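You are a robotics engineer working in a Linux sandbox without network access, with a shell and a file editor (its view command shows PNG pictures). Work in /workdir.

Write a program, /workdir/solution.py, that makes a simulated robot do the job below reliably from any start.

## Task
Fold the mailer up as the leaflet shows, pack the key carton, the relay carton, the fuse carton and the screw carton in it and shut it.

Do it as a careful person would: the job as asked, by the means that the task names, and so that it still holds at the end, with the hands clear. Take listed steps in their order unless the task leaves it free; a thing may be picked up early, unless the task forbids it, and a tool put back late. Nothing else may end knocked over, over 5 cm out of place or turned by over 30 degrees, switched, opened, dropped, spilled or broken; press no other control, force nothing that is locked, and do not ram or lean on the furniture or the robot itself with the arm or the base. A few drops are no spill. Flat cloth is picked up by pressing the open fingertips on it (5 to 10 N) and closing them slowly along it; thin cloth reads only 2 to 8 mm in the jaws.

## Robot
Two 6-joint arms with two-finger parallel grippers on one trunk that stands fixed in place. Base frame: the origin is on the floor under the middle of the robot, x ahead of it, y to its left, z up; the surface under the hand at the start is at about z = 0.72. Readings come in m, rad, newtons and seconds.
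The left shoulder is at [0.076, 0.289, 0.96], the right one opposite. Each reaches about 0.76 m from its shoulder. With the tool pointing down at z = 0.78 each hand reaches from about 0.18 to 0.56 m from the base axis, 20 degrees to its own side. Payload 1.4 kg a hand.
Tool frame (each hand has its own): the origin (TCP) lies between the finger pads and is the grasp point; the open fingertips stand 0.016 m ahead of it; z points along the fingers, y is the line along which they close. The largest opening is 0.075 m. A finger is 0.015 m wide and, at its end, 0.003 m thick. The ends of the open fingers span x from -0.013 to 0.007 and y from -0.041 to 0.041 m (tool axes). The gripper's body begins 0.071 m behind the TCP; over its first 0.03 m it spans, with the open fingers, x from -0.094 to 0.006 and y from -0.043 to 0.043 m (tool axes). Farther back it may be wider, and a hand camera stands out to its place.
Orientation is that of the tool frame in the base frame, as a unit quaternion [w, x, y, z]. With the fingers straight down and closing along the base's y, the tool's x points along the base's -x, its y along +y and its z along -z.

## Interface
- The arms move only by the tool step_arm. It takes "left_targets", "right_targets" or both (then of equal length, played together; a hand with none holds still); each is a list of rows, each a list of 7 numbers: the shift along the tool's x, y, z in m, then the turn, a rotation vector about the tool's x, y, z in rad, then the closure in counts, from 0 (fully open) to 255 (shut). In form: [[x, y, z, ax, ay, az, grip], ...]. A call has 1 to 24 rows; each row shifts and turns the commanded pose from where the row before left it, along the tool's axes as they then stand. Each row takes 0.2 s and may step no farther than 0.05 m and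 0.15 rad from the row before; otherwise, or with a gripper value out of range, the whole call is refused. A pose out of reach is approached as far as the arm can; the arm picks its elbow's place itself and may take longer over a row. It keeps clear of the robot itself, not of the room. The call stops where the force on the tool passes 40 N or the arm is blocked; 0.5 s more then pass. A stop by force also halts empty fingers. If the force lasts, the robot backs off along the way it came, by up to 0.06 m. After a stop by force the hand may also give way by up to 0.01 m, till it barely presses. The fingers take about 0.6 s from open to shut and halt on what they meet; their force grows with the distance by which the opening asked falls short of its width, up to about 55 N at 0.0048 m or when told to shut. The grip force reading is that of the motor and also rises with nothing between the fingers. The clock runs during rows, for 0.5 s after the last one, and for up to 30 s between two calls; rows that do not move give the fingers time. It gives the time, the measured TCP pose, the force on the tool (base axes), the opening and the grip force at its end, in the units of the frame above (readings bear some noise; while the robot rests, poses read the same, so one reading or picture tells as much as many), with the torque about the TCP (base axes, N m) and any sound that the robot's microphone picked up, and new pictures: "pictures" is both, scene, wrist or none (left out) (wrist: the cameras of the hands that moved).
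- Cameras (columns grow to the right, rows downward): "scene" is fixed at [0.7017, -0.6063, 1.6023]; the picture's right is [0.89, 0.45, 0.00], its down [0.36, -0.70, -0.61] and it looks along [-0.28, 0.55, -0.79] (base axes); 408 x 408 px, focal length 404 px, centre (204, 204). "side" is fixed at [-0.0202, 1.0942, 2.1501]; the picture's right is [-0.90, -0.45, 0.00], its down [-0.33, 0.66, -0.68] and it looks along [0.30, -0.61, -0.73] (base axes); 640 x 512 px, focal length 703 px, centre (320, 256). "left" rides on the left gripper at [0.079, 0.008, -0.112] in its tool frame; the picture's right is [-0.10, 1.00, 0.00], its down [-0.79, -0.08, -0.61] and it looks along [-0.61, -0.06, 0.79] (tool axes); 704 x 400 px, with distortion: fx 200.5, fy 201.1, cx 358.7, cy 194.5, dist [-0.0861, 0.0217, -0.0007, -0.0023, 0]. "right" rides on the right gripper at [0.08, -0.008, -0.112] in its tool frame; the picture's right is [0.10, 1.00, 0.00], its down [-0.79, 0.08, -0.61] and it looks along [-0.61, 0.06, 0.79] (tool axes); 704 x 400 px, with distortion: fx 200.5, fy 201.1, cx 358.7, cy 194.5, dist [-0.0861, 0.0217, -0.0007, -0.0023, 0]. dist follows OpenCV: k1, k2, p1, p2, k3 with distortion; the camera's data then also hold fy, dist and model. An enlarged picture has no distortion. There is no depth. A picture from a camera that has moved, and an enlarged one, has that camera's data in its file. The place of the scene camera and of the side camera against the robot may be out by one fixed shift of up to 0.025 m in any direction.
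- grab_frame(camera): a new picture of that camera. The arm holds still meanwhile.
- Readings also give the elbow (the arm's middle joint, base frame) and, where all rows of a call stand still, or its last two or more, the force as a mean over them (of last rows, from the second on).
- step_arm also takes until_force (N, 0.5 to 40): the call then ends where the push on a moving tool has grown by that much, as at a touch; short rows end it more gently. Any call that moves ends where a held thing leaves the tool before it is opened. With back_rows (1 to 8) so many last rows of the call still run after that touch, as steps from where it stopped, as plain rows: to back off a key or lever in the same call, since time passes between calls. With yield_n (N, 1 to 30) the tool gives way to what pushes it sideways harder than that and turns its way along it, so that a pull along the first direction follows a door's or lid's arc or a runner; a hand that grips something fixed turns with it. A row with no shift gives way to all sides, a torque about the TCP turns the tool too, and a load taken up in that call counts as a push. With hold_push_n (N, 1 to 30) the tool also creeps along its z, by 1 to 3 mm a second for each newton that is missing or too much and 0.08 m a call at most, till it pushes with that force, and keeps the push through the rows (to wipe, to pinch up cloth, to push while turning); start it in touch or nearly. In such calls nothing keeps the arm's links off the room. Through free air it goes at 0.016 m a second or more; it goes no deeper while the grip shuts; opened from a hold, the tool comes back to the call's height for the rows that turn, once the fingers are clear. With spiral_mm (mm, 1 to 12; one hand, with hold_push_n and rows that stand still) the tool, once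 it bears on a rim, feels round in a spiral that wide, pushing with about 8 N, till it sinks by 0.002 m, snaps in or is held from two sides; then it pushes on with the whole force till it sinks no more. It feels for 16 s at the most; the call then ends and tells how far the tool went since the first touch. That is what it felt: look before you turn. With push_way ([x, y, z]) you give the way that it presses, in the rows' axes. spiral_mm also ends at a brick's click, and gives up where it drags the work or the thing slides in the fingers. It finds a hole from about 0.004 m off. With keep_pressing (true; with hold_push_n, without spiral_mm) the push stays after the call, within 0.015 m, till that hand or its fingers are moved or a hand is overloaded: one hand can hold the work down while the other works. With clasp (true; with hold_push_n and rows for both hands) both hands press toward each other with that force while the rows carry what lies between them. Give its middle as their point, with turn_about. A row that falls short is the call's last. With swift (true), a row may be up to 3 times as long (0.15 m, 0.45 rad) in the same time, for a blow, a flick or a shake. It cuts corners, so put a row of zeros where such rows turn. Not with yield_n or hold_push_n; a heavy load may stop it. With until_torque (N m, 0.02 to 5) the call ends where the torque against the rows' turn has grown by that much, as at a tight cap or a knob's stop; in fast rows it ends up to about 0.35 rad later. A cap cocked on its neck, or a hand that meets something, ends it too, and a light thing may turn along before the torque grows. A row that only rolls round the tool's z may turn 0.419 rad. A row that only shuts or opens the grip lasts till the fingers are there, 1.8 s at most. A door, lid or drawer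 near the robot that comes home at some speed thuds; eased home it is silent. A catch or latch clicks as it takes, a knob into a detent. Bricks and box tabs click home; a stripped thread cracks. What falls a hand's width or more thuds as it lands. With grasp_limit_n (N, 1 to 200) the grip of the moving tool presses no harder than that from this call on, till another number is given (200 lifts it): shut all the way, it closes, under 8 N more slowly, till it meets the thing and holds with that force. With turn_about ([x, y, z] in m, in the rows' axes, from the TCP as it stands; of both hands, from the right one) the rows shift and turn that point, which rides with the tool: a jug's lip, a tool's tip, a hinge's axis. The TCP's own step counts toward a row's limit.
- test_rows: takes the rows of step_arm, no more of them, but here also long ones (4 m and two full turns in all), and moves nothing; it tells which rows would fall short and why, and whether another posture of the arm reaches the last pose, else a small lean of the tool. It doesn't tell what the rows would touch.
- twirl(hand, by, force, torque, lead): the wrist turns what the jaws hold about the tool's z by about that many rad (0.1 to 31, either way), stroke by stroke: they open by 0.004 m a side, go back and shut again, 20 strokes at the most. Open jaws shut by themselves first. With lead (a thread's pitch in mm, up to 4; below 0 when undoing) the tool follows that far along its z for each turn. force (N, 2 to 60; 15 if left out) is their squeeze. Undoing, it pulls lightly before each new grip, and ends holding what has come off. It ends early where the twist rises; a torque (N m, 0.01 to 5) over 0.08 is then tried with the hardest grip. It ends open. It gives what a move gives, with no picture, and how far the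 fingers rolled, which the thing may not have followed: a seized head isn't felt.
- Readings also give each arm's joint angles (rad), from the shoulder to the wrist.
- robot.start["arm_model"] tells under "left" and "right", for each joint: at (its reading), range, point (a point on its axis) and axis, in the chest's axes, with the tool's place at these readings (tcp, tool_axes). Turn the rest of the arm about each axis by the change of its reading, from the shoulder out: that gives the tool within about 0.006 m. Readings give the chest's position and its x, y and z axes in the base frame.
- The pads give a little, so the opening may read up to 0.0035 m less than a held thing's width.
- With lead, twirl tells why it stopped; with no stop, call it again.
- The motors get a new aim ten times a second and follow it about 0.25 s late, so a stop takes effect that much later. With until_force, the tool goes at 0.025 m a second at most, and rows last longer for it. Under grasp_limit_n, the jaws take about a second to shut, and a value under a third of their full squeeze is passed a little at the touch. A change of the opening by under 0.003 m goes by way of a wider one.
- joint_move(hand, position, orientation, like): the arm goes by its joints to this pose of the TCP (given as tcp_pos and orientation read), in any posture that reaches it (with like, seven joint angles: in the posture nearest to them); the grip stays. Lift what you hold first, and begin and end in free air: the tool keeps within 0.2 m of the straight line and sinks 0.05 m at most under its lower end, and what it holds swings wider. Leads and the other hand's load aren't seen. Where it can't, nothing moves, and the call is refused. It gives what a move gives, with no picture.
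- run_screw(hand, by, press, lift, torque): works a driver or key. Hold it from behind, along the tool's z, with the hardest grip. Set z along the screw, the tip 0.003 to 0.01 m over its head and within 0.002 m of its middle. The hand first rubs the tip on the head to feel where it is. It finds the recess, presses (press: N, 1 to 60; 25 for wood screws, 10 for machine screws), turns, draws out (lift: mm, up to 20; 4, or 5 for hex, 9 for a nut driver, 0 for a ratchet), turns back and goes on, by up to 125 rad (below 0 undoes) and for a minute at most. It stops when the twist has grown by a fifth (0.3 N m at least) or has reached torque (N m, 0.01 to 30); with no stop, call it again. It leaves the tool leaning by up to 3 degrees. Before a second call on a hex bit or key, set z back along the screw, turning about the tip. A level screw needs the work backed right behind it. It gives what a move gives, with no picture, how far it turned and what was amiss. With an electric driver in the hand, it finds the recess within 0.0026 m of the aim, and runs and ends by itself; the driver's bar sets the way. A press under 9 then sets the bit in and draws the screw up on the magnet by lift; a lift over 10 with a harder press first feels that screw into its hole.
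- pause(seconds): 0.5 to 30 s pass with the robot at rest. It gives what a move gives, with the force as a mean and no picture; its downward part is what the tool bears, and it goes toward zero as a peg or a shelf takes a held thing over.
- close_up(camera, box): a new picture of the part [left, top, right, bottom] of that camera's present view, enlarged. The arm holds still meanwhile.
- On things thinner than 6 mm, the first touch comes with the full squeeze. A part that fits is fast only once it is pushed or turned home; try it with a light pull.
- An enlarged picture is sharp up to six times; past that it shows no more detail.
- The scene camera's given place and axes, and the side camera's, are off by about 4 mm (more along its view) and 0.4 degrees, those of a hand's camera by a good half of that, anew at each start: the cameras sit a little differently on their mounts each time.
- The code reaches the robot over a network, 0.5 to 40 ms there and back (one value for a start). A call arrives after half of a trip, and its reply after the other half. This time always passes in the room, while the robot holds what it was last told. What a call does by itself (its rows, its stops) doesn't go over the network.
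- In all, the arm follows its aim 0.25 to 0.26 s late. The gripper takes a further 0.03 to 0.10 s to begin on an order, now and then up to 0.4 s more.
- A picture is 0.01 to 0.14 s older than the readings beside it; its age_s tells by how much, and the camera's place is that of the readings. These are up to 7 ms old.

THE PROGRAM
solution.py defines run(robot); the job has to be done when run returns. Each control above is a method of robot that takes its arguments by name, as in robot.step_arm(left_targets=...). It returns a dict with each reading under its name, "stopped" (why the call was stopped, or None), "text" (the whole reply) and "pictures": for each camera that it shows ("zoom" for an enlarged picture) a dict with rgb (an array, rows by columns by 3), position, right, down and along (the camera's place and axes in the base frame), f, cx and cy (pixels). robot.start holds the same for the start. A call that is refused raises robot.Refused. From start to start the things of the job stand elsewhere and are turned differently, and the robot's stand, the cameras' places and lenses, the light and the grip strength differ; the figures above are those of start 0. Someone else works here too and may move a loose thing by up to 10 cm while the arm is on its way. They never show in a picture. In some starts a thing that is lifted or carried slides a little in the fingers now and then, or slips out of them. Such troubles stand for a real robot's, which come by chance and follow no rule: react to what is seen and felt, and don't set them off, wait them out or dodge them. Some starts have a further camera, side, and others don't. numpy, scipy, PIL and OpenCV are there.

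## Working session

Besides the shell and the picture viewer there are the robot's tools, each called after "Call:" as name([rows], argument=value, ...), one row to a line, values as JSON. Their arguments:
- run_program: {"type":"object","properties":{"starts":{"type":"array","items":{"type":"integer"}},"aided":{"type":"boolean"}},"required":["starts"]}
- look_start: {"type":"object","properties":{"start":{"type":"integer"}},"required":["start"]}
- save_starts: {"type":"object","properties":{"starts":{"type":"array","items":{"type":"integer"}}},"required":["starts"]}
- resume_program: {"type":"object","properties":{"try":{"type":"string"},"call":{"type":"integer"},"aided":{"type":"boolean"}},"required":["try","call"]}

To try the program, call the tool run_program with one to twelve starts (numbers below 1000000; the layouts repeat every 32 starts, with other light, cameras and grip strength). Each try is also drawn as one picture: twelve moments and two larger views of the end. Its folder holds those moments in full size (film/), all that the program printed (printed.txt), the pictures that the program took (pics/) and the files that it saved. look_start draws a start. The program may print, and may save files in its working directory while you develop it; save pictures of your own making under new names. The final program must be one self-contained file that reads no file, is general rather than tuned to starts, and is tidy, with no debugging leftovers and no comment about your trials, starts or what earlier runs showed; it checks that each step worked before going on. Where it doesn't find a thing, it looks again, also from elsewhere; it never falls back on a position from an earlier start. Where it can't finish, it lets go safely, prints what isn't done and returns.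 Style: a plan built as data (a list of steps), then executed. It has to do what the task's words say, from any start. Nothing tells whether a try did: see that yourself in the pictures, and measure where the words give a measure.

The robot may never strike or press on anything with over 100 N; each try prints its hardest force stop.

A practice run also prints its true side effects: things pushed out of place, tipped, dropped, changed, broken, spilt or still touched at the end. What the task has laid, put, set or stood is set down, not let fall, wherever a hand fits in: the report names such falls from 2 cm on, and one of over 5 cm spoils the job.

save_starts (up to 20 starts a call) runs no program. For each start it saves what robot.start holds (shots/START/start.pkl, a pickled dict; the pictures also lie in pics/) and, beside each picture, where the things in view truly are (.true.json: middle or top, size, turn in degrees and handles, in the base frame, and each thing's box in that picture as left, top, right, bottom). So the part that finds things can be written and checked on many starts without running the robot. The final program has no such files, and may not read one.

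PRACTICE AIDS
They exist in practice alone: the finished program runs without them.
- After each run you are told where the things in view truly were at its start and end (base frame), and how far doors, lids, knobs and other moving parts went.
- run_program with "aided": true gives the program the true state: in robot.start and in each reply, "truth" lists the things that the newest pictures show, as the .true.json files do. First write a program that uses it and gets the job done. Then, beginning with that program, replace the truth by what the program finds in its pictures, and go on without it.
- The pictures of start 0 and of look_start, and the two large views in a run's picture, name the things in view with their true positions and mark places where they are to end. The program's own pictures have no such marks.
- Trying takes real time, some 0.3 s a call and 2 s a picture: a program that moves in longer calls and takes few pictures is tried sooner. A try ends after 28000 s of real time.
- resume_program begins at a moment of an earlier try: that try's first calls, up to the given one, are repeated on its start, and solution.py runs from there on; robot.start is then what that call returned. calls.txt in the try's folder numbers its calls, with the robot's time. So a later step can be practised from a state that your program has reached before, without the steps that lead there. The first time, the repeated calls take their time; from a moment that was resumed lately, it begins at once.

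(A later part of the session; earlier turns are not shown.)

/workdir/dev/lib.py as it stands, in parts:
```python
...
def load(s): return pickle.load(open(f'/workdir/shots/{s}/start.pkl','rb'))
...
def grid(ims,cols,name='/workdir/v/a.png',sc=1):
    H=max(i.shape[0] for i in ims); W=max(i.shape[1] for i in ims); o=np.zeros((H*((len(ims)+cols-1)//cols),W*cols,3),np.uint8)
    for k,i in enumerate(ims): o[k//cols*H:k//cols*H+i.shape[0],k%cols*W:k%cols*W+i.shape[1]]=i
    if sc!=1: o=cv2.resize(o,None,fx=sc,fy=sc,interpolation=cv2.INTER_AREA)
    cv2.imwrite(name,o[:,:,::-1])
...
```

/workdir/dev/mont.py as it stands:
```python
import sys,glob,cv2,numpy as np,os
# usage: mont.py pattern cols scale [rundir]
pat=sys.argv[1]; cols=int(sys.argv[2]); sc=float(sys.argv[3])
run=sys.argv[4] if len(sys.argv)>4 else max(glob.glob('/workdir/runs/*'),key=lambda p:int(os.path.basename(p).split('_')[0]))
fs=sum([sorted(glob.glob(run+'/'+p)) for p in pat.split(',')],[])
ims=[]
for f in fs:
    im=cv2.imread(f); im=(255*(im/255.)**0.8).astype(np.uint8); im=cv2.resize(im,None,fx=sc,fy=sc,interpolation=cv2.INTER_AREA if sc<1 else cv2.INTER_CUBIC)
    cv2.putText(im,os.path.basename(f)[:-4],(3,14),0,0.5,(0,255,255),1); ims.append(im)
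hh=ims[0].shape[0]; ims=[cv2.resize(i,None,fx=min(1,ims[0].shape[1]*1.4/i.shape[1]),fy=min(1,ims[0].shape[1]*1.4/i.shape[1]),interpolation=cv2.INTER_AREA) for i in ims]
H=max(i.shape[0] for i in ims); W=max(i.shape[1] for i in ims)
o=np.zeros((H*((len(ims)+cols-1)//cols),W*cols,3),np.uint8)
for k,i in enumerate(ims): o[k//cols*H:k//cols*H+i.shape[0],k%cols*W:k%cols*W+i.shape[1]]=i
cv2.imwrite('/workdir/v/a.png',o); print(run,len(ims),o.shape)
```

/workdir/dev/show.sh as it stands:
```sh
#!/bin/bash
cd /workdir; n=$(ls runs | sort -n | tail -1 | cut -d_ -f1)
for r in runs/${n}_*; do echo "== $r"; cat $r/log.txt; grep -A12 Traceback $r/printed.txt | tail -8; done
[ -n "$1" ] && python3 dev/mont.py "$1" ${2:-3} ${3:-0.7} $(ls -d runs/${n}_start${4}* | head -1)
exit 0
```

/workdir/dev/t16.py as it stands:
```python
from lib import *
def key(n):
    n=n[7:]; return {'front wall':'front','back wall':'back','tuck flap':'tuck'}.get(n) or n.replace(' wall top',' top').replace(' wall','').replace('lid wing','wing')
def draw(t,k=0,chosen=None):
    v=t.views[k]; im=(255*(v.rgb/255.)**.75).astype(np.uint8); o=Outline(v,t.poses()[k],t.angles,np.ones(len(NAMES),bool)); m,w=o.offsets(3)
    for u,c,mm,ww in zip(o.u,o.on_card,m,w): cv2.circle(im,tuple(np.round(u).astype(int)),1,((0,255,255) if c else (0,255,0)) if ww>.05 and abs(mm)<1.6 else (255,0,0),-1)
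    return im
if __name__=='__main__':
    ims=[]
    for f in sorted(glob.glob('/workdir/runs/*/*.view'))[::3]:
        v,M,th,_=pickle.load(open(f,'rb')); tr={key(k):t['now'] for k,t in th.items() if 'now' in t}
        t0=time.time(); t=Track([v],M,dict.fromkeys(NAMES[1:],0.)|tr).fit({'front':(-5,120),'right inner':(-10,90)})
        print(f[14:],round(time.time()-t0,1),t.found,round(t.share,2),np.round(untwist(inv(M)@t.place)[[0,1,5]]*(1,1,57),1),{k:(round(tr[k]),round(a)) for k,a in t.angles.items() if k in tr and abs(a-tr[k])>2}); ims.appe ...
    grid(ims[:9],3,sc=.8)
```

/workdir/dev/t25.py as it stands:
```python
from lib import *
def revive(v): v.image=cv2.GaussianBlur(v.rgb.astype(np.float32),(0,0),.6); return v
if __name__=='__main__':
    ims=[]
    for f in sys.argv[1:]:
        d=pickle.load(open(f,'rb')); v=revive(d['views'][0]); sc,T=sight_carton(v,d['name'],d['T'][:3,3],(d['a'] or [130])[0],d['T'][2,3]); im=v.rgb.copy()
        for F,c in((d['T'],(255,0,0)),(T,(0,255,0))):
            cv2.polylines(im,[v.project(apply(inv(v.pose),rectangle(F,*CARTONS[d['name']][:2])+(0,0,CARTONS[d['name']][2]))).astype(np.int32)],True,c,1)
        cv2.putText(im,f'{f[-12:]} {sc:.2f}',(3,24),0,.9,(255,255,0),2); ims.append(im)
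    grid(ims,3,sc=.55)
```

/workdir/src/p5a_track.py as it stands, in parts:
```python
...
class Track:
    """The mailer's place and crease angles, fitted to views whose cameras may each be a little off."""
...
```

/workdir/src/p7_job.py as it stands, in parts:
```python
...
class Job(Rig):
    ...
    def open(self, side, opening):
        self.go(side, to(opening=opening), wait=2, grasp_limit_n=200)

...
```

Call:
run_program(starts=[60,48,38,42], aided=true)

```text
start 60: the program ran to its end; ended at 734 s after 375 calls; force stops 0; side effects: none; picture: runs/076_start60/film.png
truly, at the start (base frame, m): mailer middle [0.373, -0.12, 0.721], turned -91.0 degrees; key carton middle [0.305, 0.154, 0.728], turned -101.0 degrees; mailer inside top [0.377, -0.12, 0.723], turned -91.0 degrees; relay carton middle [0.5, 0.094, 0.73], turned -6.0 degrees; fuse carton middle [0.466, -0.332, 0.728], turned -17.0 degrees; screw carton middle [0.334, -0.416, 0.728], turned -169.0 degrees; mailer left front ear middle [0.283, 0.009, 0.721], turned to -0.0 degrees (shut 90.0, open 0.0); mailer right front ear middle [0.28, -0.246, 0.721], turned to -0.0 degrees (shut 90.0, open 0.0); mailer right outer wall middle [0.371, -0.255, 0.721], turned to 0.0 degrees (shut 90.0, open 0.0); mailer right wall top middle [0.371, -0.29, 0.721], turned to 0.0 degrees (shut 90.0, open 0.0); mailer left wall top middle [0.376, 0.05, 0.721], turned to 0.0 degrees (shut 90.0, open 0.0); mailer right inner wall middle [0.37, -0.324, 0.721], turned to 0.0 degrees (shut 90.0, open 0.0); mailer left outer wall middle [0.375, 0.015, 0.721], turned to 0.0 degrees (shut 90.0, open 0.0); mailer left inner wall middle [0.376, 0.084, 0.721], turned to 0.0 degrees (shut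 90.0, open 0.0); mailer front wall middle [0.28, -0.119, 0.721], turned to 0.0 degrees (shut 90.0, open 0.0); mailer right back ear middle [0.463, -0.249, 0.721], turned to 0.0 degrees (shut 90.0, open 0.0)
truly, at the end (base frame, m): mailer middle [0.386, -0.077, 0.721], turned -92.0 degrees; key carton middle [0.245, 0.26, 0.728], turned 46.0 degrees; mailer inside top [0.39, -0.078, 0.723], turned -92.0 degrees; relay carton middle [0.512, 0.263, 0.73], turned 136.0 degrees; fuse carton middle [0.484, -0.376, 0.728], turned 175.0 degrees; screw carton middle [0.28, -0.454, 0.728], turned -93.0 degrees; mailer right lid wing middle [0.451, -0.195, 0.845], turned to -1.3 degrees (shut 90.0, open 0.0); mailer right wall top middle [0.383, -0.178, 0.785], turned to 87.1 degrees (shut 90.0, open 0.0); mailer left inner wall middle [0.393, 0.127, 0.722], turned to 0.1 degrees (shut 90.0, open 0.0); mailer left lid wing middle [0.458, 0.036, 0.845], turned to 0.0 degrees (shut 90.0, open 0.0); mailer left wall top middle [0.392, 0.092, 0.722], turned to -0.2 degrees (shut 90.0, open 0.0); mailer right outer wall middle [0.383, -0.181, 0.753], turned to 89.6 degrees (shut 90.0, open 0.0); mailer left front ear middle [0.356, 0.023, 0.751], turned to 90.3 degrees (shut 90.0, open 0.0); mailer right front ear middle [0.349, -0.176, 0.751], turned to 89.6 degrees (shut 90.0, open 0.0); mailer right inner wall middle [0.383, -0.174, 0.754], turned to 92.2 degrees (shut 90.0, open 0.0); mailer left outer wall middle [0.391, 0.057, 0.722], turned to 0.0 degrees (shut 90.0, open 0.0)
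truly, parts that move: mailer left front ear turns from 90 (shut) to 0 (open) degrees: -0 at the start, -74.6 to 172 on the way, 90.3 at the end; mailer right front ear turns from 90 (shut) to 0 (open) degrees: -0 at the start, -74.6 to 172 on the way, 89.6 at the end; mailer right outer wall turns from 90 (shut) to 0 (open) degrees: 0 at the start, -1.2 to 91 on the way, 89.6 at the end; mailer right wall top turns from 90 (shut) to 0 (open) degrees: 0 at the start, -0.7 to 98.9 on the way, 87.1 at the end; mailer left wall top turns from 90 (shut) to 0 (open) degrees: 0 at the start, -1 to 0.6 on the way, -0.2 at the end; mailer right inner wall turns from 90 (shut) to 0 (open) degrees: 0 at the start, 0 to 109.5 on the way, 92.2 at the end; mailer left outer wall turns from 90 (shut) to 0 (open) degrees: 0 at the start, -1.2 to 2.8 on the way, 0 at the end; mailer left inner wall turns from 90 (shut) to 0 (open) degrees: 0 at the start, 0 to 1.3 on the way, 0.1 at the end
Could not clear the way of the screw carton: the screw carton was missed
Could not fold the right side wall up and lock it: the right outer panel stands at 0 degrees
Could not fold the left side wall up and lock it: the left outer panel stands at 0 degrees
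Could not fold the left side wall up and lock it: the left outer panel stands at 0 degrees
Could not fold the left side wall up and lock it: the left outer panel stands at 0 degrees

start 48: the program ran to its end; ended at 428 s after 205 calls; force stops 3, the hardest at 40 N; side effects: none; picture: runs/076_start48/film.png
truly, at the start (base frame, m): mailer middle [0.346, -0.036, 0.721], turned -97.0 degrees; key carton middle [0.437, 0.283, 0.728], turned -136.0 degrees; mailer inside top [0.35, -0.036, 0.723], turned -97.0 degrees; relay carton middle [0.386, 0.44, 0.73], turned -121.0 degrees; fuse carton middle [0.222, -0.281, 0.728], turned 85.0 degrees; screw carton middle [0.35, -0.352, 0.728], turned 46.0 degrees; mailer right outer wall middle [0.329, -0.17, 0.721], turned to 0.0 degrees (shut 90.0, open 0.0); mailer right wall top middle [0.325, -0.204, 0.721], turned to 0.0 degrees (shut 90.0, open 0.0); mailer right back ear middle [0.421, -0.174, 0.721], turned to 0.0 degrees (shut 90.0, open 0.0); mailer right inner wall middle [0.32, -0.238, 0.721], turned to 0.0 degrees (shut 90.0, open 0.0); mailer left front ear middle [0.272, 0.102, 0.721], turned to -0.0 degrees (shut 90.0, open 0.0); mailer right front ear middle [0.239, -0.15, 0.721], turned to -0.0 degrees (shut 90.0, open 0.0); mailer left outer wall middle [0.364, 0.098, 0.721], turned to 0.0 degrees (shut 90.0, open 0.0); mailer left wall top middle [0.368, 0.133, 0.721], turned to 0.0 degrees (shut 90.0, open 0.0); mailer left inner wall middle [0.373, 0.167, 0.721], turned to 0.0 degrees (shut 90.0, open 0.0); mailer back wall middle [0.439, -0.048, 0.721], turned to -0.0 degrees (shut 90.0, open 0.0)
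truly, at the end (base frame, m): mailer middle [0.388, -0.046, 0.721], turned -91.0 degrees; key carton middle [0.493, 0.303, 0.728], turned 137.0 degrees; mailer inside top [0.392, -0.046, 0.723], turned -91.0 degrees; relay carton middle [0.386, 0.44, 0.73], turned -121.0 degrees; fuse carton middle [0.222, -0.281, 0.728], turned 85.0 degrees; screw carton middle [0.318, -0.39, 0.728], turned 92.0 degrees; mailer right inner wall middle [0.384, -0.248, 0.735], turned to 2.7 degrees (shut 90.0, open 0.0); mailer right lid wing middle [0.452, -0.163, 0.845], turned to -1.5 degrees (shut 90.0, open 0.0); mailer right wall top middle [0.384, -0.216, 0.723], turned to 18.5 degrees (shut 90.0, open 0.0); mailer left inner wall middle [0.391, 0.158, 0.722], turned to 0.8 degrees (shut 90.0, open 0.0); mailer left lid wing middle [0.455, 0.068, 0.845], turned to 0.0 degrees (shut 90.0, open 0.0); mailer left wall top middle [0.391, 0.123, 0.722], turned to -0.0 degrees (shut 90.0, open 0.0); mailer left front ear middle [0.354, 0.054, 0.753], turned to 90.4 degrees (shut 90.0, open 0.0); mailer right front ear middle [0.35, -0.145, 0.753], turned to 91.2 degrees (shut 90.0, open 0.0); mailer right outer wall middle [0.385, -0.181, 0.722], turned to 0.1 degrees (shut 90.0, open 0.0); mailer left outer wall middle [0.39, 0.089, 0.722], turned to 0.0 degrees (shut 90.0, open 0.0)
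truly, parts that move: mailer right outer wall turns from 90 (shut) to 0 (open) degrees: 0 at the start, -1.5 to 12 on the way, 0.1 at the end; mailer right wall top turns from 90 (shut) to 0 (open) degrees: 0 at the start, -0.7 to 43.5 on the way, 18.5 at the end; mailer right back ear turns from 90 (shut) to 0 (open) degrees: 0 at the start, -67 to 172 on the way, 90.3 at the end; mailer right inner wall turns from 90 (shut) to 0 (open) degrees: 0 at the start, -0.2 to 15.4 on the way, 2.7 at the end; mailer left front ear turns from 90 (shut) to 0 (open) degrees: -0 at the start, -75.8 to 172 on the way, 90.4 at the end; mailer right front ear turns from 90 (shut) to 0 (open) degrees: -0 at the start, -75.8 to 172 on the way, 91.2 at the end; mailer left outer wall turns from 90 (shut) to 0 (open) degrees: 0 at the start, -1.3 to 3.8 on the way, 0 at the end; mailer left wall top turns from 90 (shut) to 0 (open) degrees: 0 at the start, -0.8 to 0.1 on the way, -0 at the end
Could not fold the right side wall up and lock it: stopped in row 16 (right hand): the force on the tool passed its limit at 40 N (the readings are from after the stop); the commanded pose is now the measured one
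Could not fold the right side wall up and lock it: stopped in row 16 (right hand): the force on the tool passed its limit at 40 N (the readings are from after the stop); the commanded pose is now the measured one
Could not fold the right side wall up and lock it: stopped in row 16 (right hand): the force on the tool passed its limit at 40 N (the readings are from after the stop); the commanded pose is now the measured one

start 38: the program ran to its end; ended at 518 s after 245 calls; force stops 2, the hardest at 40 N; side effects: none; picture: runs/076_start38/film.png
truly, at the start (base frame, m): mailer middle [0.478, 0.012, 0.721], turned -132.0 degrees; key carton middle [0.561, 0.252, 0.728], turned 180.0 degrees; mailer inside top [0.481, 0.009, 0.723], turned -132.0 degrees; relay carton middle [0.445, 0.27, 0.73], turned 63.0 degrees; fuse carton middle [0.384, -0.325, 0.728], turned -68.0 degrees; screw carton middle [0.448, -0.25, 0.728], turned -49.0 degrees; mailer front wall middle [0.409, 0.073, 0.721], turned to 0.0 degrees (shut 90.0, open 0.0); mailer right front ear middle [0.325, -0.023, 0.721], turned to -0.0 degrees (shut 90.0, open 0.0); mailer left front ear middle [0.494, 0.168, 0.721], turned to -0.0 degrees (shut 90.0, open 0.0); mailer right inner wall middle [0.343, -0.141, 0.721], turned to 0.0 degrees (shut 90.0, open 0.0); mailer right outer wall middle [0.388, -0.089, 0.721], turned to 0.0 degrees (shut 90.0, open 0.0); mailer right wall top middle [0.365, -0.116, 0.721], turned to 0.0 degrees (shut 90.0, open 0.0); mailer left outer wall middle [0.568, 0.113, 0.721], turned to 0.0 degrees (shut 90.0, open 0.0); mailer right back ear middle [0.462, -0.145, 0.721], turned to 0.0 degrees (shut 90.0, open 0.0); mailer left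 wall top middle [0.591, 0.139, 0.721], turned to 0.0 degrees (shut 90.0, open 0.0); mailer back wall middle [0.548, -0.05, 0.721], turned to -0.0 degrees (shut 90.0, open 0.0)
truly, at the end (base frame, m): mailer middle [0.414, -0.065, 0.721], turned -93.0 degrees; key carton middle [0.53, 0.317, 0.728], turned 135.0 degrees; mailer inside top [0.418, -0.066, 0.723], turned -93.0 degrees; relay carton middle [0.438, 0.311, 0.73], turned 135.0 degrees; fuse carton middle [0.479, -0.379, 0.728], turned 180.0 degrees; screw carton middle [0.479, -0.437, 0.728], turned 179.0 degrees; mailer right wall top middle [0.407, -0.21, 0.773], turned to 33.5 degrees (shut 90.0, open 0.0); mailer right inner wall middle [0.409, -0.181, 0.788], turned to 74.5 degrees (shut 90.0, open 0.0); mailer right lid wing middle [0.477, -0.184, 0.845], turned to -2.0 degrees (shut 90.0, open 0.0); mailer left inner wall middle [0.424, 0.138, 0.722], turned to 0.7 degrees (shut 90.0, open 0.0); mailer right outer wall middle [0.408, -0.189, 0.746], turned to 49.9 degrees (shut 90.0, open 0.0); mailer left lid wing middle [0.487, 0.047, 0.845], turned to 0.0 degrees (shut 90.0, open 0.0); mailer left wall top middle [0.422, 0.104, 0.722], turned to -0.1 degrees (shut 90.0, open 0.0); mailer left front ear middle [0.383, 0.036, 0.753], turned to 90.3 degrees (shut 90.0, open 0.0); mailer right front ear middle [0.374, -0.163, 0.753], turned to 90.7 degrees (shut 90.0, open 0.0); mailer left outer wall middle [0.42, 0.069, 0.722], turned to 0.0 degrees (shut 90.0, open 0.0)
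truly, parts that move: mailer front wall turns from 90 (shut) to 0 (open) degrees: 0 at the start, 0 to 160.7 on the way, 86.9 at the end; mailer right front ear turns from 90 (shut) to 0 (open) degrees: -0 at the start, -75.7 to 172 on the way, 90.7 at the end; mailer left front ear turns from 90 (shut) to 0 (open) degrees: -0 at the start, -75.7 to 172 on the way, 90.3 at the end; mailer right inner wall turns from 90 (shut) to 0 (open) degrees: 0 at the start, -0.3 to 134.5 on the way, 74.5 at the end; mailer right outer wall turns from 90 (shut) to 0 (open) degrees: 0 at the start, -0.8 to 90.5 on the way, 49.9 at the end; mailer right wall top turns from 90 (shut) to 0 (open) degrees: 0 at the start, -0.8 to 60.4 on the way, 33.5 at the end; mailer left outer wall turns from 90 (shut) to 0 (open) degrees: 0 at the start, -2.1 to 2.5 on the way, 0 at the end; mailer right back ear turns from 90 (shut) to 0 (open) degrees: 0 at the start, -73.7 to 172 on the way, 90.5 at the end
Could not fold the right side wall up and lock it: stopped in row 17 (right hand): the force on the tool passed its limit at 40 N (the readings are from after the stop); the commanded pose is now the measured one
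Could not fold the right side wall up and lock it: the right outer panel stands at 56 degrees
Could not fold the right side wall up and lock it: stopped in row 17 (right hand): the force on the tool passed its limit at 40 N (the readings are from after the stop); the commanded pose is now the measured one

start 42: the program ran to its end; ended at 250 s after 147 calls; force stops 0; side effects: none; picture: runs/076_start42/film.png
truly, at the start (base frame, m): mailer middle [0.415, -0.019, 0.721], turned -94.0 degrees; key carton middle [0.373, 0.353, 0.728], turned -39.0 degrees; mailer inside top [0.419, -0.019, 0.723], turned -94.0 degrees; relay carton middle [0.602, 0.263, 0.73], turned -55.0 degrees; fuse carton middle [0.545, -0.371, 0.728], turned -46.0 degrees; screw carton middle [0.38, -0.424, 0.728], turned -112.0 degrees; mailer right outer wall middle [0.406, -0.154, 0.721], turned to 0.0 degrees (shut 90.0, open 0.0); mailer right wall top middle [0.404, -0.189, 0.721], turned to 0.0 degrees (shut 90.0, open 0.0); mailer right front ear middle [0.315, -0.14, 0.721], turned to -0.0 degrees (shut 90.0, open 0.0); mailer right inner wall middle [0.402, -0.223, 0.721], turned to 0.0 degrees (shut 90.0, open 0.0); mailer right back ear middle [0.498, -0.152, 0.721], turned to 0.0 degrees (shut 90.0, open 0.0); mailer front wall middle [0.322, -0.013, 0.721], turned to 0.0 degrees (shut 90.0, open 0.0); mailer left front ear middle [0.331, 0.114, 0.721], turned to -0.0 degrees (shut 90.0, open 0.0); mailer left outer wall middle [0.423, 0.116, 0.721], turned to 0.0 degrees (shut 90.0, open 0.0); mailer left wall top middle [0.425, 0.151, 0.721], turned to 0.0 degrees (shut 90.0, open 0.0); mailer back wall middle [0.508, -0.025, 0.721], turned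 to -0.0 degrees (shut 90.0, open 0.0)
truly, at the end (base frame, m): mailer middle [0.42, -0.067, 0.722], turned -89.0 degrees; key carton middle [0.373, 0.353, 0.728], turned -39.0 degrees; mailer inside top [0.424, -0.067, 0.723], turned -89.0 degrees; relay carton middle [0.602, 0.263, 0.73], turned -55.0 degrees; fuse carton middle [0.53, -0.378, 0.728], turned -179.0 degrees; screw carton middle [0.47, -0.441, 0.728], turned -134.0 degrees; mailer right inner wall middle [0.423, -0.271, 0.722], turned to 0.0 degrees (shut 90.0, open 0.0); mailer left inner wall middle [0.418, 0.138, 0.722], turned to 0.0 degrees (shut 90.0, open 0.0); mailer right wall top middle [0.422, -0.236, 0.722], turned to 0.0 degrees (shut 90.0, open 0.0); mailer left wall top middle [0.418, 0.103, 0.722], turned to 0.0 degrees (shut 90.0, open 0.0); mailer right front ear middle [0.341, -0.189, 0.751], turned to -38.3 degrees (shut 90.0, open 0.0); mailer left front ear middle [0.338, 0.054, 0.751], turned to -38.3 degrees (shut 90.0, open 0.0); mailer right outer wall middle [0.422, -0.202, 0.722], turned to 0.0 degrees (shut 90.0, open 0.0); mailer left outer wall middle [0.418, 0.068, 0.722], turned to 0.0 degrees (shut 90.0, open 0.0); mailer left back ear middle [0.51, 0.062, 0.722], turned to 0.0 degrees (shut 90.0, open 0.0); mailer right back ear middle [0.513, -0.193, 0.722], turned to 0.1 degrees (shut 90.0, open 0.0)
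truly, parts that move: mailer right outer wall turns from 90 (shut) to 0 (open) degrees: 0 at the start, 0 to 0.2 on the way, 0 at the end; mailer right wall top turns from 90 (shut) to 0 (open) degrees: 0 at the start, 0 to 0 on the way, 0 at the end; mailer right front ear turns from 90 (shut) to 0 (open) degrees: -0 at the start, -76.7 to -0 on the way, -38.3 at the end; mailer right inner wall turns from 90 (shut) to 0 (open) degrees: 0 at the start, 0 to 0 on the way, 0 at the end; mailer right back ear turns from 90 (shut) to 0 (open) degrees: 0 at the start, 0 to 0.1 on the way, 0.1 at the end; mailer front wall turns from 90 (shut) to 0 (open) degrees: 0 at the start, 0 to 160.9 on the way, 86.7 at the end; mailer left front ear turns from 90 (shut) to 0 (open) degrees: -0 at the start, -76.7 to -0 on the way, -38.3 at the end; mailer left outer wall turns from 90 (shut) to 0 (open) degrees: 0 at the start, 0 to 0.1 on the way, 0 at the end
Could not clear the way of the screw carton: the screw carton was missed
Could not fold the front wall up: the edge slipped from the fingers
Could not lift the back wall: stopped in row 14 (right hand): the arm was blocked (hand on something outside); the commanded pose is now the measured one
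Could not lift the back wall: stopped in row 14 (right hand): the arm was blocked (hand on something outside); the commanded pose is now the measured one
Could not lift the back wall: stopped in row 14 (right hand): the arm was blocked (hand on something outside); the commanded pose is now the measured one
```

```bash
cd /workdir; dev/show.sh | grep -v 'locate\|pick:\|park:' | cut -c1-220
```

```text
== runs/076_start38
0 survey #0 18s d[-1,-4],1.1 cpu20
  edge328 goal[406,-70]
  transfer:71#27 k [510,327] d[-9,5],-2 tilt1
2 clear #21 55s
  transfer:71#37 r [438,319] d[-2,8],1 tilt1
3 clear #31 72s
  transfer:71#47 f [480,-374] d[-1,0],1 tilt1
4 clear #41 92s
  transfer:71#58 s [480,-432] d[-1,-1],0 tilt1
5 clear #51 116s
  see#65 0.61/427 mv[-1,1],-0.0 d[-1,-3],1.1 
  see#71 0.57/387 mv[-6,2],-2.1 d[-3,-1],0.8 
6 slide #62 141s
  see#96 0.85/691 mv[1,6],1.1 d[-3,0],0.9 F85 lfe-38 rfe-38 
7 fold_front #72 195s
  see#115 0.78/623 mv[-1,0],0.1 d[-4,0],1.0 B26 lbe-2 rbe-2(0) 
8 start_back #96 243s
  see#133 0.68/661 mv[1,-1],-0.2 d[-3,-1],0.8 B96 lbe-40 rbe-40 [rw10]
9 fold_back #115 280s
  see#138 0.70/335 mv[-3,-1],0.4 d[-6,-2],1.2 F78 B79 rbe90 [rw10]
11 fold_ear #133 298s
  see#144 0.72/366 mv[2,1],-0.4 d[-4,-1],0.9 F77 B80 rfe-0(91) OVR [rw10]
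12 fold_ear #138 316s
  see#150 0.75/314 mv[5,-1],-0.2 d[0,-2],0.6 F79 B77 lbe87 
13 fold_ear #144 337s
  see#156 0.76/322 mv[-3,1],0.1 d[-2,-1],0.7 F77 B76 lfe93(90) 
14 fold_ear #150 355s
  see#167 0.76/642 mv[0,0],0.1 d[-4,0],0.8 F87 B78 [rw10]
15 square_front #156 376s
  see#176 0.72/261 mv[-3,-1],0.3 d[-7,-1],1.1 F87 B88 
16 square_back #167 400s
  #180 413s raise_side:204 R[238,-9,4] e[24,3,1] F[0,-1,0] STOP stopped in row 17 (right hand): the force on the tool passed its limit at 40 N (the readings are from after the stop); the commanded pose is now the m
17 fold_side(1,) #176-180 FAIL stopped in row 17 (right hand): the force on the tool passed its limit at 40 N (the readings are from after the stop); the commanded pose is now the m
    lfe90 ri16 lbe87 F87 rt6 B87  d[-6,-1],1.1
  see#190 0.74/638 mv[3,1],-0.3 d[-3,0],0.9 ro0 rt1(6) ri22(16) OVR 
  see#223 0.67/600 mv[1,0],-0.0 d[-3,0],0.8 F86 B88 ro56(50) [rt34] [ri75]
17 fold_side(1,) #190-223 FAIL the right outer panel stands at 56 degrees
    rt34 ri75 ro50 rfe91 lfe90  d[-3,0],0.8
  see#231 0.68/603 mv[1,0],0.1 d[-2,0],0.9 ro51 rt58(34) OVR ri96(75) OVR 
  #235 509s raise_side:204 R[231,-13,8] e[17,-1,5] F[0,-1,1] STOP stopped in row 17 (right hand): the force on the tool passed its limit at 40 N (the readings are from after the stop); the commanded pose is now the m
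17 fold_side(1,) #231-235 FAIL stopped in row 17 (right hand): the force on the tool passed its limit at 40 N (the readings are from after the stop); the commanded pose is now the m
    lfe90 F87 lbe87 rt34 ro50 B87 ri74  d[-2,0],0.9
  see#245 0.70/594 mv[-1,0],0.0 d[-3,0],0.9 ro73(50) OVR rt40(34) OVR ri58(74) OVR 
END 11 245
== runs/076_start42
0 survey #0 17s d[2,-10],-0.0 cpu20
  edge268 goal[406,-70]
  transfer:71#28 f [518,-368] d[-12,1],0 tilt1
4 clear #21 55s
5 clear('screw',) #32-36 FAIL the screw carton was missed
      d[2,-10],-0.0
  transfer:71#50 s [458,-442] d[-14,-1],-1
5 clear #42 97s
  see#57 0.94/579 mv[1,0],-0.1 d[3,-10],-0.1 
  see#62 0.90/566 mv[-2,3],-0.9 d[2,-10],-0.9 
6 slide #54 112s
7 fold_front() #63-72 FAIL the edge slipped from the fingers
    F6  d[2,-10],-0.9
  see#80 0.96/649 mv[0,1],0.1 d[2,-9],-0.7 F6 lfe-1 rfe-0 
6 slide #80 146s
  see#105 0.94/749 mv[1,3],1.3 d[2,-9],-0.4 F87 lfe-38 rfe-38 
7 fold_front #81 200s
  #109 207s pinch_up:21 R[71,193,2] e[-4,-2,3] F[1,0,0] STOP stopped in row 14 (right hand): the arm was blocked (hand on something outside); the commanded pose is now the measured one
8 start_back() #105-109 FAIL stopped in row 14 (right hand): the arm was blocked (hand on something outside); the commanded pose is now the measured one
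    lfe-38  d[2,-9],-0.4
  see#119 0.94/749 mv[0,-1],0.0 d[2,-10],-0.4 B-1 
  #123 224s pinch_up:21 R[69,193,1] e[-6,-3,3] F[0,0,0] STOP stopped in row 14 (right hand): the arm was blocked (hand on something outside); the commanded pose is now the measured one
8 start_back() #119-123 FAIL stopped in row 14 (right hand): the arm was blocked (hand on something outside); the commanded pose is now the measured one
    lfe-38  d[2,-10],-0.4
  see#133 0.95/748 mv[0,0],-0.1 d[1,-10],-0.5 B-1 
  #137 241s pinch_up:21 R[70,192,2] e[-6,-3,3] F[1,-1,1] STOP stopped in row 14 (right hand): the arm was blocked (hand on something outside); the commanded pose is now the measured one
8 start_back() #133-137 FAIL stopped in row 14 (right hand): the arm was blocked (hand on something outside); the commanded pose is now the measured one
    lfe-38  d[1,-10],-0.5
  see#147 0.95/746 mv[0,0],-0.0 d[1,-10],-0.5 B-0 
END 20 147
== runs/076_start48
0 survey #0 17s d[15,-3],-2.9 cpu20
  edge168 goal[395,-70]
  transfer:71#29 k [496,287] d[10,-20],-1 tilt1
2 clear #21 59s
  transfer:71#39 s None
5 clear #33 77s
  see#46 0.92/628 mv[0,0],-0.3 d[15,-3],-3.2 
  see#51 0.89/614 mv[-2,-9],-4.6 d[17,-4],-2.6 
  see#54 0.90/606 mv[-1,0],0.1 d[16,-5],-2.5 
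  see#59 0.89/614 mv[-1,-8],-4.3 d[18,-5],-2.3 
6 slide #43 101s
  see#84 0.96/768 mv[0,-1],0.7 d[17,-7],-2.6 F86 lfe-37 rfe-37 
7 fold_front #60 155s
  see#103 0.85/657 mv[-1,0],0.2 d[16,-7],-2.5 B30 lbe-2(0) rbe-2 
8 start_back #84 202s
  see#120 0.72/722 mv[0,-1],-0.3 d[16,-7],-2.7 B94 lbe-34 rbe-34 [rw10]
9 fold_back #103 237s
  see#125 0.71/344 mv[-1,-1],0.3 d[15,-8],-2.4 F82 B79 rbe90 [rw10]
11 fold_ear #120 254s
  see#131 0.72/361 mv[2,1],-0.4 d[17,-7],-2.8 F78 B79 rfe-0(91) OVR [rw10]
12 fold_ear #125 273s
  see#137 0.73/321 mv[0,0],-0.4 d[18,-7],-3.1 F80 B74 lbe84 
13 fold_ear #131 293s
  see#143 0.76/330 mv[-2,0],-0.0 d[16,-7],-3.1 F76 B72 lfe92 
14 fold_ear #137 312s
  see#154 0.74/650 mv[2,-4],0.6 d[17,-6],-2.6 F88 B74 [rw10]
15 square_front #143 331s
  see#163 0.61/257 mv[-2,-2],0.4 d[15,-8],-2.2 F89 B88 
16 square_back #154 355s
  #167 368s raise_side:204 R[236,-12,7] e[22,0,4] F[0,0,0] STOP stopped in row 16 (right hand): the force on the tool passed its limit at 40 N (the readings are from after the stop); the commanded pose is now the m
17 fold_side(1,) #163-167 FAIL stopped in row 16 (right hand): the force on the tool passed its limit at 40 N (the readings are from after the stop); the commanded pose is now the m
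    lfe90 F87 lbe86 B88  d[21,-9],-2.2
  see#177 0.74/654 mv[-4,3],-0.3 d[17,-6],-2.5 ro1 rt-0 ri2 
  #181 394s raise_side:204 R[242,-11,4] e[28,1,1] F[1,0,0] STOP stopped in row 16 (right hand): the force on the tool passed its limit at 40 N (the readings are from after the stop); the commanded pose is now the m
17 fold_side(1,) #177-181 FAIL stopped in row 16 (right hand): the force on the tool passed its limit at 40 N (the readings are from after the stop); the commanded pose is now the m
    lfe90 F87 lbe86 rt18 B88  d[17,-6],-2.5
  see#191 0.74/653 mv[0,-1],0.1 d[17,-7],-2.5 ro2 rt1(18) OVR ri18(2) OVR 
  #195 419s raise_side:204 R[240,-11,5] e[26,1,2] F[0,1,0] STOP stopped in row 16 (right hand): the force on the tool passed its limit at 40 N (the readings are from after the stop); the commanded pose is now the m
17 fold_side(1,) #191-195 FAIL stopped in row 16 (right hand): the force on the tool passed its limit at 40 N (the readings are from after the stop); the commanded pose is now the m
    lfe90 ri3 F87 lbe86 rt18 B88  d[17,-7],-2.5
  see#205 0.74/651 mv[0,1],0.0 d[17,-6],-2.4 ro0 rt17 ri5(3) 
END 11 205
== runs/076_start60
0 survey #0 19s d[2,0],-0.7 cpu20
  edge178 goal[395,-70]
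  transfer:71#28 k [262,263] d[12,2],-3
2 clear #21 58s
  transfer:71#39 r [516,259] d[6,-2],-6 tilt1
3 clear #32 82s
  transfer:71#50 f [478,-388] d[-6,-6],-0 tilt1
4 clear #43 103s
5 clear('screw',) #54-58 FAIL the screw carton was missed
      d[2,0],-0.7
  transfer:71#72 s [294,-458] d[-1,-2],-0 tilt2
5 clear #64 145s
  see#79 0.86/601 mv[1,0],0.0 d[2,-1],-0.7 
  see#84 0.87/615 mv[9,-4],-1.9 d[3,-1],-0.9 
6 slide #76 160s
  see#109 0.93/753 mv[1,2],0.3 d[4,2],-0.5 F86 lfe-37 rfe-36 
7 fold_front #85 215s
  see#128 0.85/653 mv[-2,-1],0.4 d[3,1],-1.2 B29 lbe-2(0) rbe-3(0) 
8 start_back #109 262s
  see#145 0.74/722 mv[0,-1],-0.1 d[3,1],-1.3 B94 lbe-36 rbe-35 [rw10]
9 fold_back #128 298s
  see#150 0.76/366 mv[-2,-1],0.4 d[2,-1],-0.9 F82 B79 rbe89 [rw10]
11 fold_ear #145 315s
  see#156 0.79/388 mv[2,1],-0.3 d[4,0],-1.2 F78 B79 rfe-1(91) OVR [rw10]
12 fold_ear #150 334s
  see#162 0.85/329 mv[2,0],-0.3 d[6,0],-1.5 F80 B76 lbe88 
13 fold_ear #156 354s
  see#168 0.72/312 mv[-2,1],0.3 d[4,2],-1.3 F76 B75 lfe91 
14 fold_ear #162 373s
  see#179 0.74/622 mv[1,-2],0.1 d[3,2],-1.2 F88 B76 [rw10]
15 square_front #168 393s
  see#188 0.68/262 mv[-3,-2],0.4 d[0,-1],-0.7 F88 B88 
16 square_back #179 417s
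  see#219 0.63/569 mv[4,-3],-2.5 d[3,1],-1.2 F87 B88 ro102(0) OVR [ri0] [rt0]
17 fold_side(1,) #188-219 FAIL the right outer panel stands at 0 degrees
    rfe87 lfe90 rbe90  d[3,1],-1.2
  see#227 0.64/570 mv[-1,0],0.1 d[3,2],-1.1 ro0 rt89(0) OVR ri89(0) OVR 
  see#260 0.73/673 mv[0,0],0.1 d[3,2],-1.1 F87 B89 ro90 
17 fold_side #227 540s
  #261 546s raise_side:200 L[-251,-15,67] e[1,-3,-3] F[0,0,0] R[65,-30,3] e[0,2,1] F[0,0,25]  | the right forearm leant on something, up to 8 N
  see#290 0.66/608 mv[0,1],0.6 d[2,3],-0.4 F87 B87 lo104(0) OVR [li0] [lt-0]
18 fold_side(-1,) #260-290 FAIL the left outer panel stands at 0 degrees
    rt87 lfe90 ro90 rfe90 ri92  d[2,3],-0.4
  see#298 0.63/609 mv[1,0],-0.3 d[3,2],-0.7 lo-2(0) lt87(-0) OVR li94(0) OVR 
  see#329 0.64/586 mv[0,1],0.2 d[3,3],-0.5 F89 B87 lo105(0) OVR [li0] [lt-0]
18 fold_side(-1,) #298-329 FAIL the left outer panel stands at 0 degrees
    rt87 lfe90 ro90 rfe90 ri92  d[3,3],-0.5
  see#337 0.64/592 mv[0,-1],-0.2 d[3,2],-0.7 lo-2(0) lt94(-0) OVR li87(0) OVR 
  see#367 0.63/582 mv[0,0],0.2 d[3,3],-0.5 F89 B87 lo104(0) OVR [li0] [lt-0]
18 fold_side(-1,) #337-367 FAIL the left outer panel stands at 0 degrees
    rt87 ro90 lfe90 rfe90 ri92  d[3,3],-0.5
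  see#375 0.63/589 mv[0,0],-0.2 d[4,2],-0.7 lo-2(0) lt94(-0) OVR li87(0) OVR 
END 10 375
```

```bash
cd /workdir; for s in 60:188 60:227 48:163 38:176 38:190; do r=runs/076_start${s%:*}; echo $s; grep -A5 "^#$((${s#*:}+1)) " $r/trace.txt | grep '^#' | cut -c1-110; done; grep -B5 'screw carton was missed' runs/076_start{60,42}/trace.txt | cut -c16-130; grep -n "def raise_side" -A22 dev/ops.py | head -40; grep -n "^def " dev/ops.py
```

```text
60:188
#189 418s raise_side:200 R[251,-14,70] e[-1,-2,0] F[-1,-1,1] 
#190 422s raise_side:201 R[237,-14,4] e[-2,-2,2] F[5,0,-1] 
#191 426s raise_side:203 R[194,-16,61] e[-7,-4,2] F[1,1,0] 
#192 431s raise_side:204 R[237,1,3] e[23,13,0] F[9,0,5] 
#193 433s raise_side:205 R[177,-14,64] e[-5,-2,2] F[1,1,-1] 
#194 436s raise_side:206 R[91,-17,90] e[-1,-5,-3] F[0,-1,0] 
60:227
#228 485s raise_side:200 R[254,-12,68] e[2,0,-2] F[0,-1,0] L[-64,-34,3] e[1,-2,1] F[0,1,24] 
#229 488s raise_side:201 R[235,-15,5] e[-4,-3,3] F[5,0,0] 
#230 492s raise_side:203 R[205,-15,58] e[3,-3,-2] F[4,0,1] 
#231 497s raise_side:204 R[217,-12,2] e[3,0,-1] F[2,1,-1] 
#232 499s raise_side:205 R[182,-13,60] e[1,-1,-1] F[2,1,-1] 
#233 502s raise_side:206 R[93,-15,89] e[1,-3,-3] F[1,-2,1] 
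48:163
#164 357s raise_side:200 R[252,-14,69] e[0,-2,-1] F[0,-1,2] 
#165 360s raise_side:201 R[227,-19,8] e[-12,-7,6] F[-1,0,0] 
#166 364s raise_side:203 R[195,-17,60] e[-7,-5,1] F[1,0,-1] 
#167 368s raise_side:204 R[236,-12,7] e[22,0,4] F[0,0,0] STOP stopped in row 16 (right hand): the force on the
38:176
#177 402s raise_side:200 R[254,-12,69] e[2,0,-1] F[-1,-2,0] 
#178 405s raise_side:201 R[237,-13,4] e[-2,-1,2] F[5,1,0] 
#179 409s raise_side:203 R[206,-12,59] e[4,0,-1] F[6,0,3] 
#180 413s raise_side:204 R[238,-9,4] e[24,3,1] F[0,-1,0] STOP stopped in row 17 (right hand): the force on the
38:190
#191 428s raise_side:200 R[252,-12,68] e[0,0,-2] F[-1,0,0] L[-64,-35,4] e[1,-3,2] F[0,1,22] 
#192 431s raise_side:201 R[224,-20,9] e[-15,-8,7] F[-1,0,-1] 
#193 436s raise_side:203 R[200,-18,55] e[-2,-6,-5] F[1,1,-1] 
#194 440s raise_side:204 R[216,-11,3] e[2,1,0] F[2,1,0] 
#195 442s raise_side:205 R[180,-14,61] e[-1,-2,-1] F[2,1,-1] 
#196 445s raise_side:206 R[89,-15,90] e[-3,-3,-2] F[0,-2,2] 
0/trace.txt-== 5 clear the way of the screw carton
0/trace.txt-#55 107s pick:50 R[298,-38,64] e[1,0,0] F[0,0,1] 
0/trace.txt->>   pick:51#56 s [333,-417] d[-1,-1],1
0/trace.txt-#57 110s pick:56 R[296,-34,3] e[0,-3,-1] F[0,-1,0] 
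0/trace.txt-#58 114s pick:58 R[296,-34,2] e[-1,-4,-2] F[0,1,0] 
0/trace.txt:>> 5 clear('screw',) #54-58 FAIL the screw carton was missed

2/trace.txt-== 5 clear the way of the screw carton
2/trace.txt-#33 59s pick:50 R[400,-22,63] e[0,-3,-2] F[-1,-1,0] 
2/trace.txt->>   pick:51#34 s [372,-426] d[-8,-2],-1
2/trace.txt-#35 62s pick:56 R[406,-5,5] e[0,-1,0] F[-1,-2,1] 
2/trace.txt-#36 67s pick:58 R[407,-1,5] e[1,3,0] F[0,0,0] 
2/trace.txt:>> 5 clear('screw',) #32-36 FAIL the screw carton was missed
5:def on(panel,p,**ang): return apply(panel_frames({k.replace('_',' '):v for k,v in ang.items()})[panel],p)
6:def resume(robot,f,n):
8:def ori(side,front=0,fin=90): return turn((0,1,0),side)@turn((1,0,0),front)@leaning(0,0,fin)
10:def mir(w):
16:def A(x,s,W=None,O=None,tag='',**k):
20:def T_(x,s,W,tag='',**k):
24:def relax(x,s): x.arms[HN[s]].bias=np.zeros(6)
25:def dwell(x,s,w,z,n=5):
29:def holdpath(p,R,f=20,z=90,tip=TIP): return [to((*p,z),R,opening=0,tip=tip),to((*p,15),speed=20),to((*p,2),push=(0,0,-2),speed=4),to((*p,2),push=(0,0,-2)),to((*p,2),push=(0,0,-f))]
30:def here(x,s): return x.tip(HN[s],x.arms[HN[s]].aim)*(s,1,1)
31:def unhold(x,s,z=90):
33:def ang(x,n):
36:def pic(x,s,name,box=(200,40,520,280)): x.wz(name,HN[s],box)
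37:def TM(x): m=x.th['mailer']; return flat_frame(*np.array(m['centre'][:2])*1e3,m['yaw'])
38:def anchor(x): x.D=x.M@inv(TM(x))
39:def follow(x): x.M=x.D@TM(x)
40:def fix(x,s,tag=''):
45:def meas(x,s,tag=''):
48:def pinch(x,s,p,out,R0,tx=1,end=-25,near=36.5,help=6,P=11,tilt=1.6,F=20,gap=75,look=False,spin=.12,slow=True):
66:def Rs(lean,hd=0,rho=0): return turn((1,0,0),rho)@turn((0,0,1),hd)@turn((0,1,0),lean)@N
67:def row(table,a):
69:def tagged(w,**k): return w|dict(ang={n.replace('_',' '):v for n,v in k.items()})
70:def front_pinch(x,s):
74:def front_wall(x,s,tag='a'):
85:def back_wall(x,s,tag='b'):
95:def back_over(x,s,tag='c'):
108:def ear(x,s,wall,tag='e',w0=86,peak=174):
119:def ears(x,s,tag):
121:def rehold(x,s,p,R): A(x,s,O=unhold(x,s,50)+holdpath(p,R,z=50),tag='hold',wait=2)
122:def swap(x,s,p,R,z=100):
125:def SP(o,t,i,r,off=0,Y=-12):
128:def sw(x,s,o,t,i,r,side,f=0,drag=0,gap=0,off=0,front=25,face=0,**k):
131:def square_front(x,s,tag='q'):
138:def square_back(x,s,tag='r',B=88,twist=-20):
148:def grip(x,s,F):
150:def side_lift(x,s,tag,F=4.5):
154:def side_raise(x,s,tag):
159:def side_top(x,s,tag):
162:def side_down(x,s,tag):
170:def side_seat(x,s,tag):
185:def ridge(x,s,tag):
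190:def side(x,s,tag,hold=((-62,-32),ori(0,11,94))):
194:def park(x,s):
196:def front_hold(x,s,X=-68,place=None):
207:def front_free(x,s):
210:def wingP(x,s,e,f=0,gap=None,off=0,r=42,lean=52,out=0,S=58):
213:def wing(x,s,tag):
219:def wing_off(x,s,tag):
222:def tuckP(x,s,lam,tau,N=0,T=0,rho=38,off=0,X=30,gap=0,fin=180,front=12,side=20,B=90):
225:def tuck_fold(x,s,tag,gap=54,goal=104):
239:def backstop(x,s,tag):
242:def pin(x,s,tag,F=15):
246:def cage(x,s,l,t=112,N=5,L=2,rho=35,X=35):
250:def polar(p): d=p[1:]-(61.5,62.9); return np.hypot(*d),np.degrees(np.arctan2(-d[0],d[1]))
251:def close(x,s,tag,goal=70):
258:def press(x,s,tag):
```

```bash
cd /workdir; sed -n '148,160p;190,193p' dev/ops.py; grep -h -A3 "R\[2[345].,-1.,[0-9]*\]" runs/0{5,6}*_start*/log.txt | grep -v "^--" | cut -c1-150 | tail -24; ls runs/076_start48/film | head -20; python3 - <<'E'
import sys; sys.path.insert(0,'dev')
from t25 import *
import t16
ims=[]
for f in ['076_start60/see156','076_start60/see219','076_start48/see191','076_start38/see231']:
    d=pickle.load(open(f'runs/{f}.pk','rb')); V=[revive(v) for v in d['views']]; t=Track(V,d['after'],d['angles']|d['truth']); ims.append(t16.draw(t,len(V)-1))
grid(ims,2,sc=.8)
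E
```

```text
def grip(x,s,F):
    A(x,s,to(opening=0,push=x.M[:3,:3].T@getattr(x.arms[HN[s]],'push',np.zeros(3))*(s,1,1)),tag='grip',wait=1,grasp_limit_n=F)
def side_lift(x,s,tag,F=4.5):
    A(x,s,[to((252,-12,70),ori(50,15),opening=0,tip=TIP),to((250,-12,15),speed=20),to((248,-12,2),speed=5),to((240,-12,2),push=(-2,0,0),speed=3),to((239,-12,2),push=(-F,0,0))],tag='edge',wait=2)
    A(x,s,[to((176+63*cos(a),-12,2+63*sin(a)),push=np.array((-f*cos(a)-1.5*sin(a),0,1.5*cos(a)-f*sin(a)))) for a,f in((8,F),(16,F),(26,F),(36,F),(46,4),(56,3),(66,2))],speed=5,tag='lift'); pic(x,s,tag+'a')
    A(x,s,[to((216,-12,50)),to((232,-12,36)),to((255,-12,30),speed=15)],speed=8,tag='off'); pic(x,s,tag+'b')
def side_raise(x,s,tag):
    A(x,s,[to((248,-12,3),ori(50,15),speed=8),to((214,-12,3),speed=6)],tag='under')
    def w(o,r,f): return sw(x,s,o,16,14,r,I(o,(10,90),(50,25)),f,-.5,off=3,front=I(o,(0,60),(15,25)))
    A(x,s,[w(o,r,1.2) for o,r in((0,36),(15,33),(30,30))],speed=10,tag='30'); pic(x,s,tag+'0')
    A(x,s,[w(o,r,f) for o,r,f in((45,28,1.3),(60,26,1.4),(75,24,1.5),(91,22,2))],speed=12,tag='92'); pic(x,s,tag+'1')
def side_top(x,s,tag):
    for k,W in enumerate(([(30,14,25,30,3.5),(45,14,24,60,4)],[(60,15,22,70,4.5),(75,15,20,70,4.5),(88,15,18,70,4.5)])):
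def side(x,s,tag,hold=((-62,-32),ori(0,11,94))):
    A(x,s,to((230,-12,110),ori(25,15),opening=0,tip=TIP),holdpath(*hold,z=110),tag='hold',wait=2)
    side_lift(x,s,tag); side_raise(x,s,tag); side_top(x,s,tag); side_down(x,s,tag); ridge(x,s,tag)

#112 hold L[-69,-34,5] e[1,-1,3] F[1,0,24] R[253,-14,69] e[-2,-2,-1] F[-1,0,0] 
#113 edge R[237,-14,2] e[13,-2,0] F[6,-3,4] 
#114 35 R[204,-15,64] e[2,-3,-1] F[5,0,1] 
    g0 B=74 F=76 lbe=88 lfe=89 rbe=90 rfe=91 riw=22 row=4 rwt=35 M[-3,0,1],1,0
#116 92 R[96,-19,97] e[-9,-7,0] F[1,1,-1] 
#121 off R[236,-19,39] e[-19,-7,9] F[-3,-1,3] 
    gb B=88 F=76 lbe=88 lfe=89 liw=1 riw=1 rwt=-1 M[-3,0,1],1,0
#123 under R[237,-4,3] e[25,8,0] F[7,0,3] 
#124 30 R[190,-3,64] e[7,9,3] F[3,2,1] 
#121 edge R[240,-13,3] e[6,-1,1] F[9,-1,0] 
#122 lift R[229,-13,38] e[10,-1,-5] F[9,-1,2] 
    ga B=89 F=86 lbe=88 lfe=89 liw=1 riw=17 rwt=15 M[-3,2,1],1,0
#124 off R[256,-16,27] e[1,-4,-3] F[-2,-1,1] 
    gb B=89 F=86 lbe=88 lfe=89 liw=1 riw=3 M[-3,2,1],1,0
#126 under R[235,-9,3] e[23,3,0] F[11,-2,1] 
#127 30 R[184,-10,60] e[2,2,-1] F[2,2,0] 
00_0s.png
01_12s.png
02_56s.png
03_73s.png
04_101s.png
05_128s.png
06_162s.png
07_195s.png
08_247s.png
09_298s.png
10_374s.png
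11_428s.png
```

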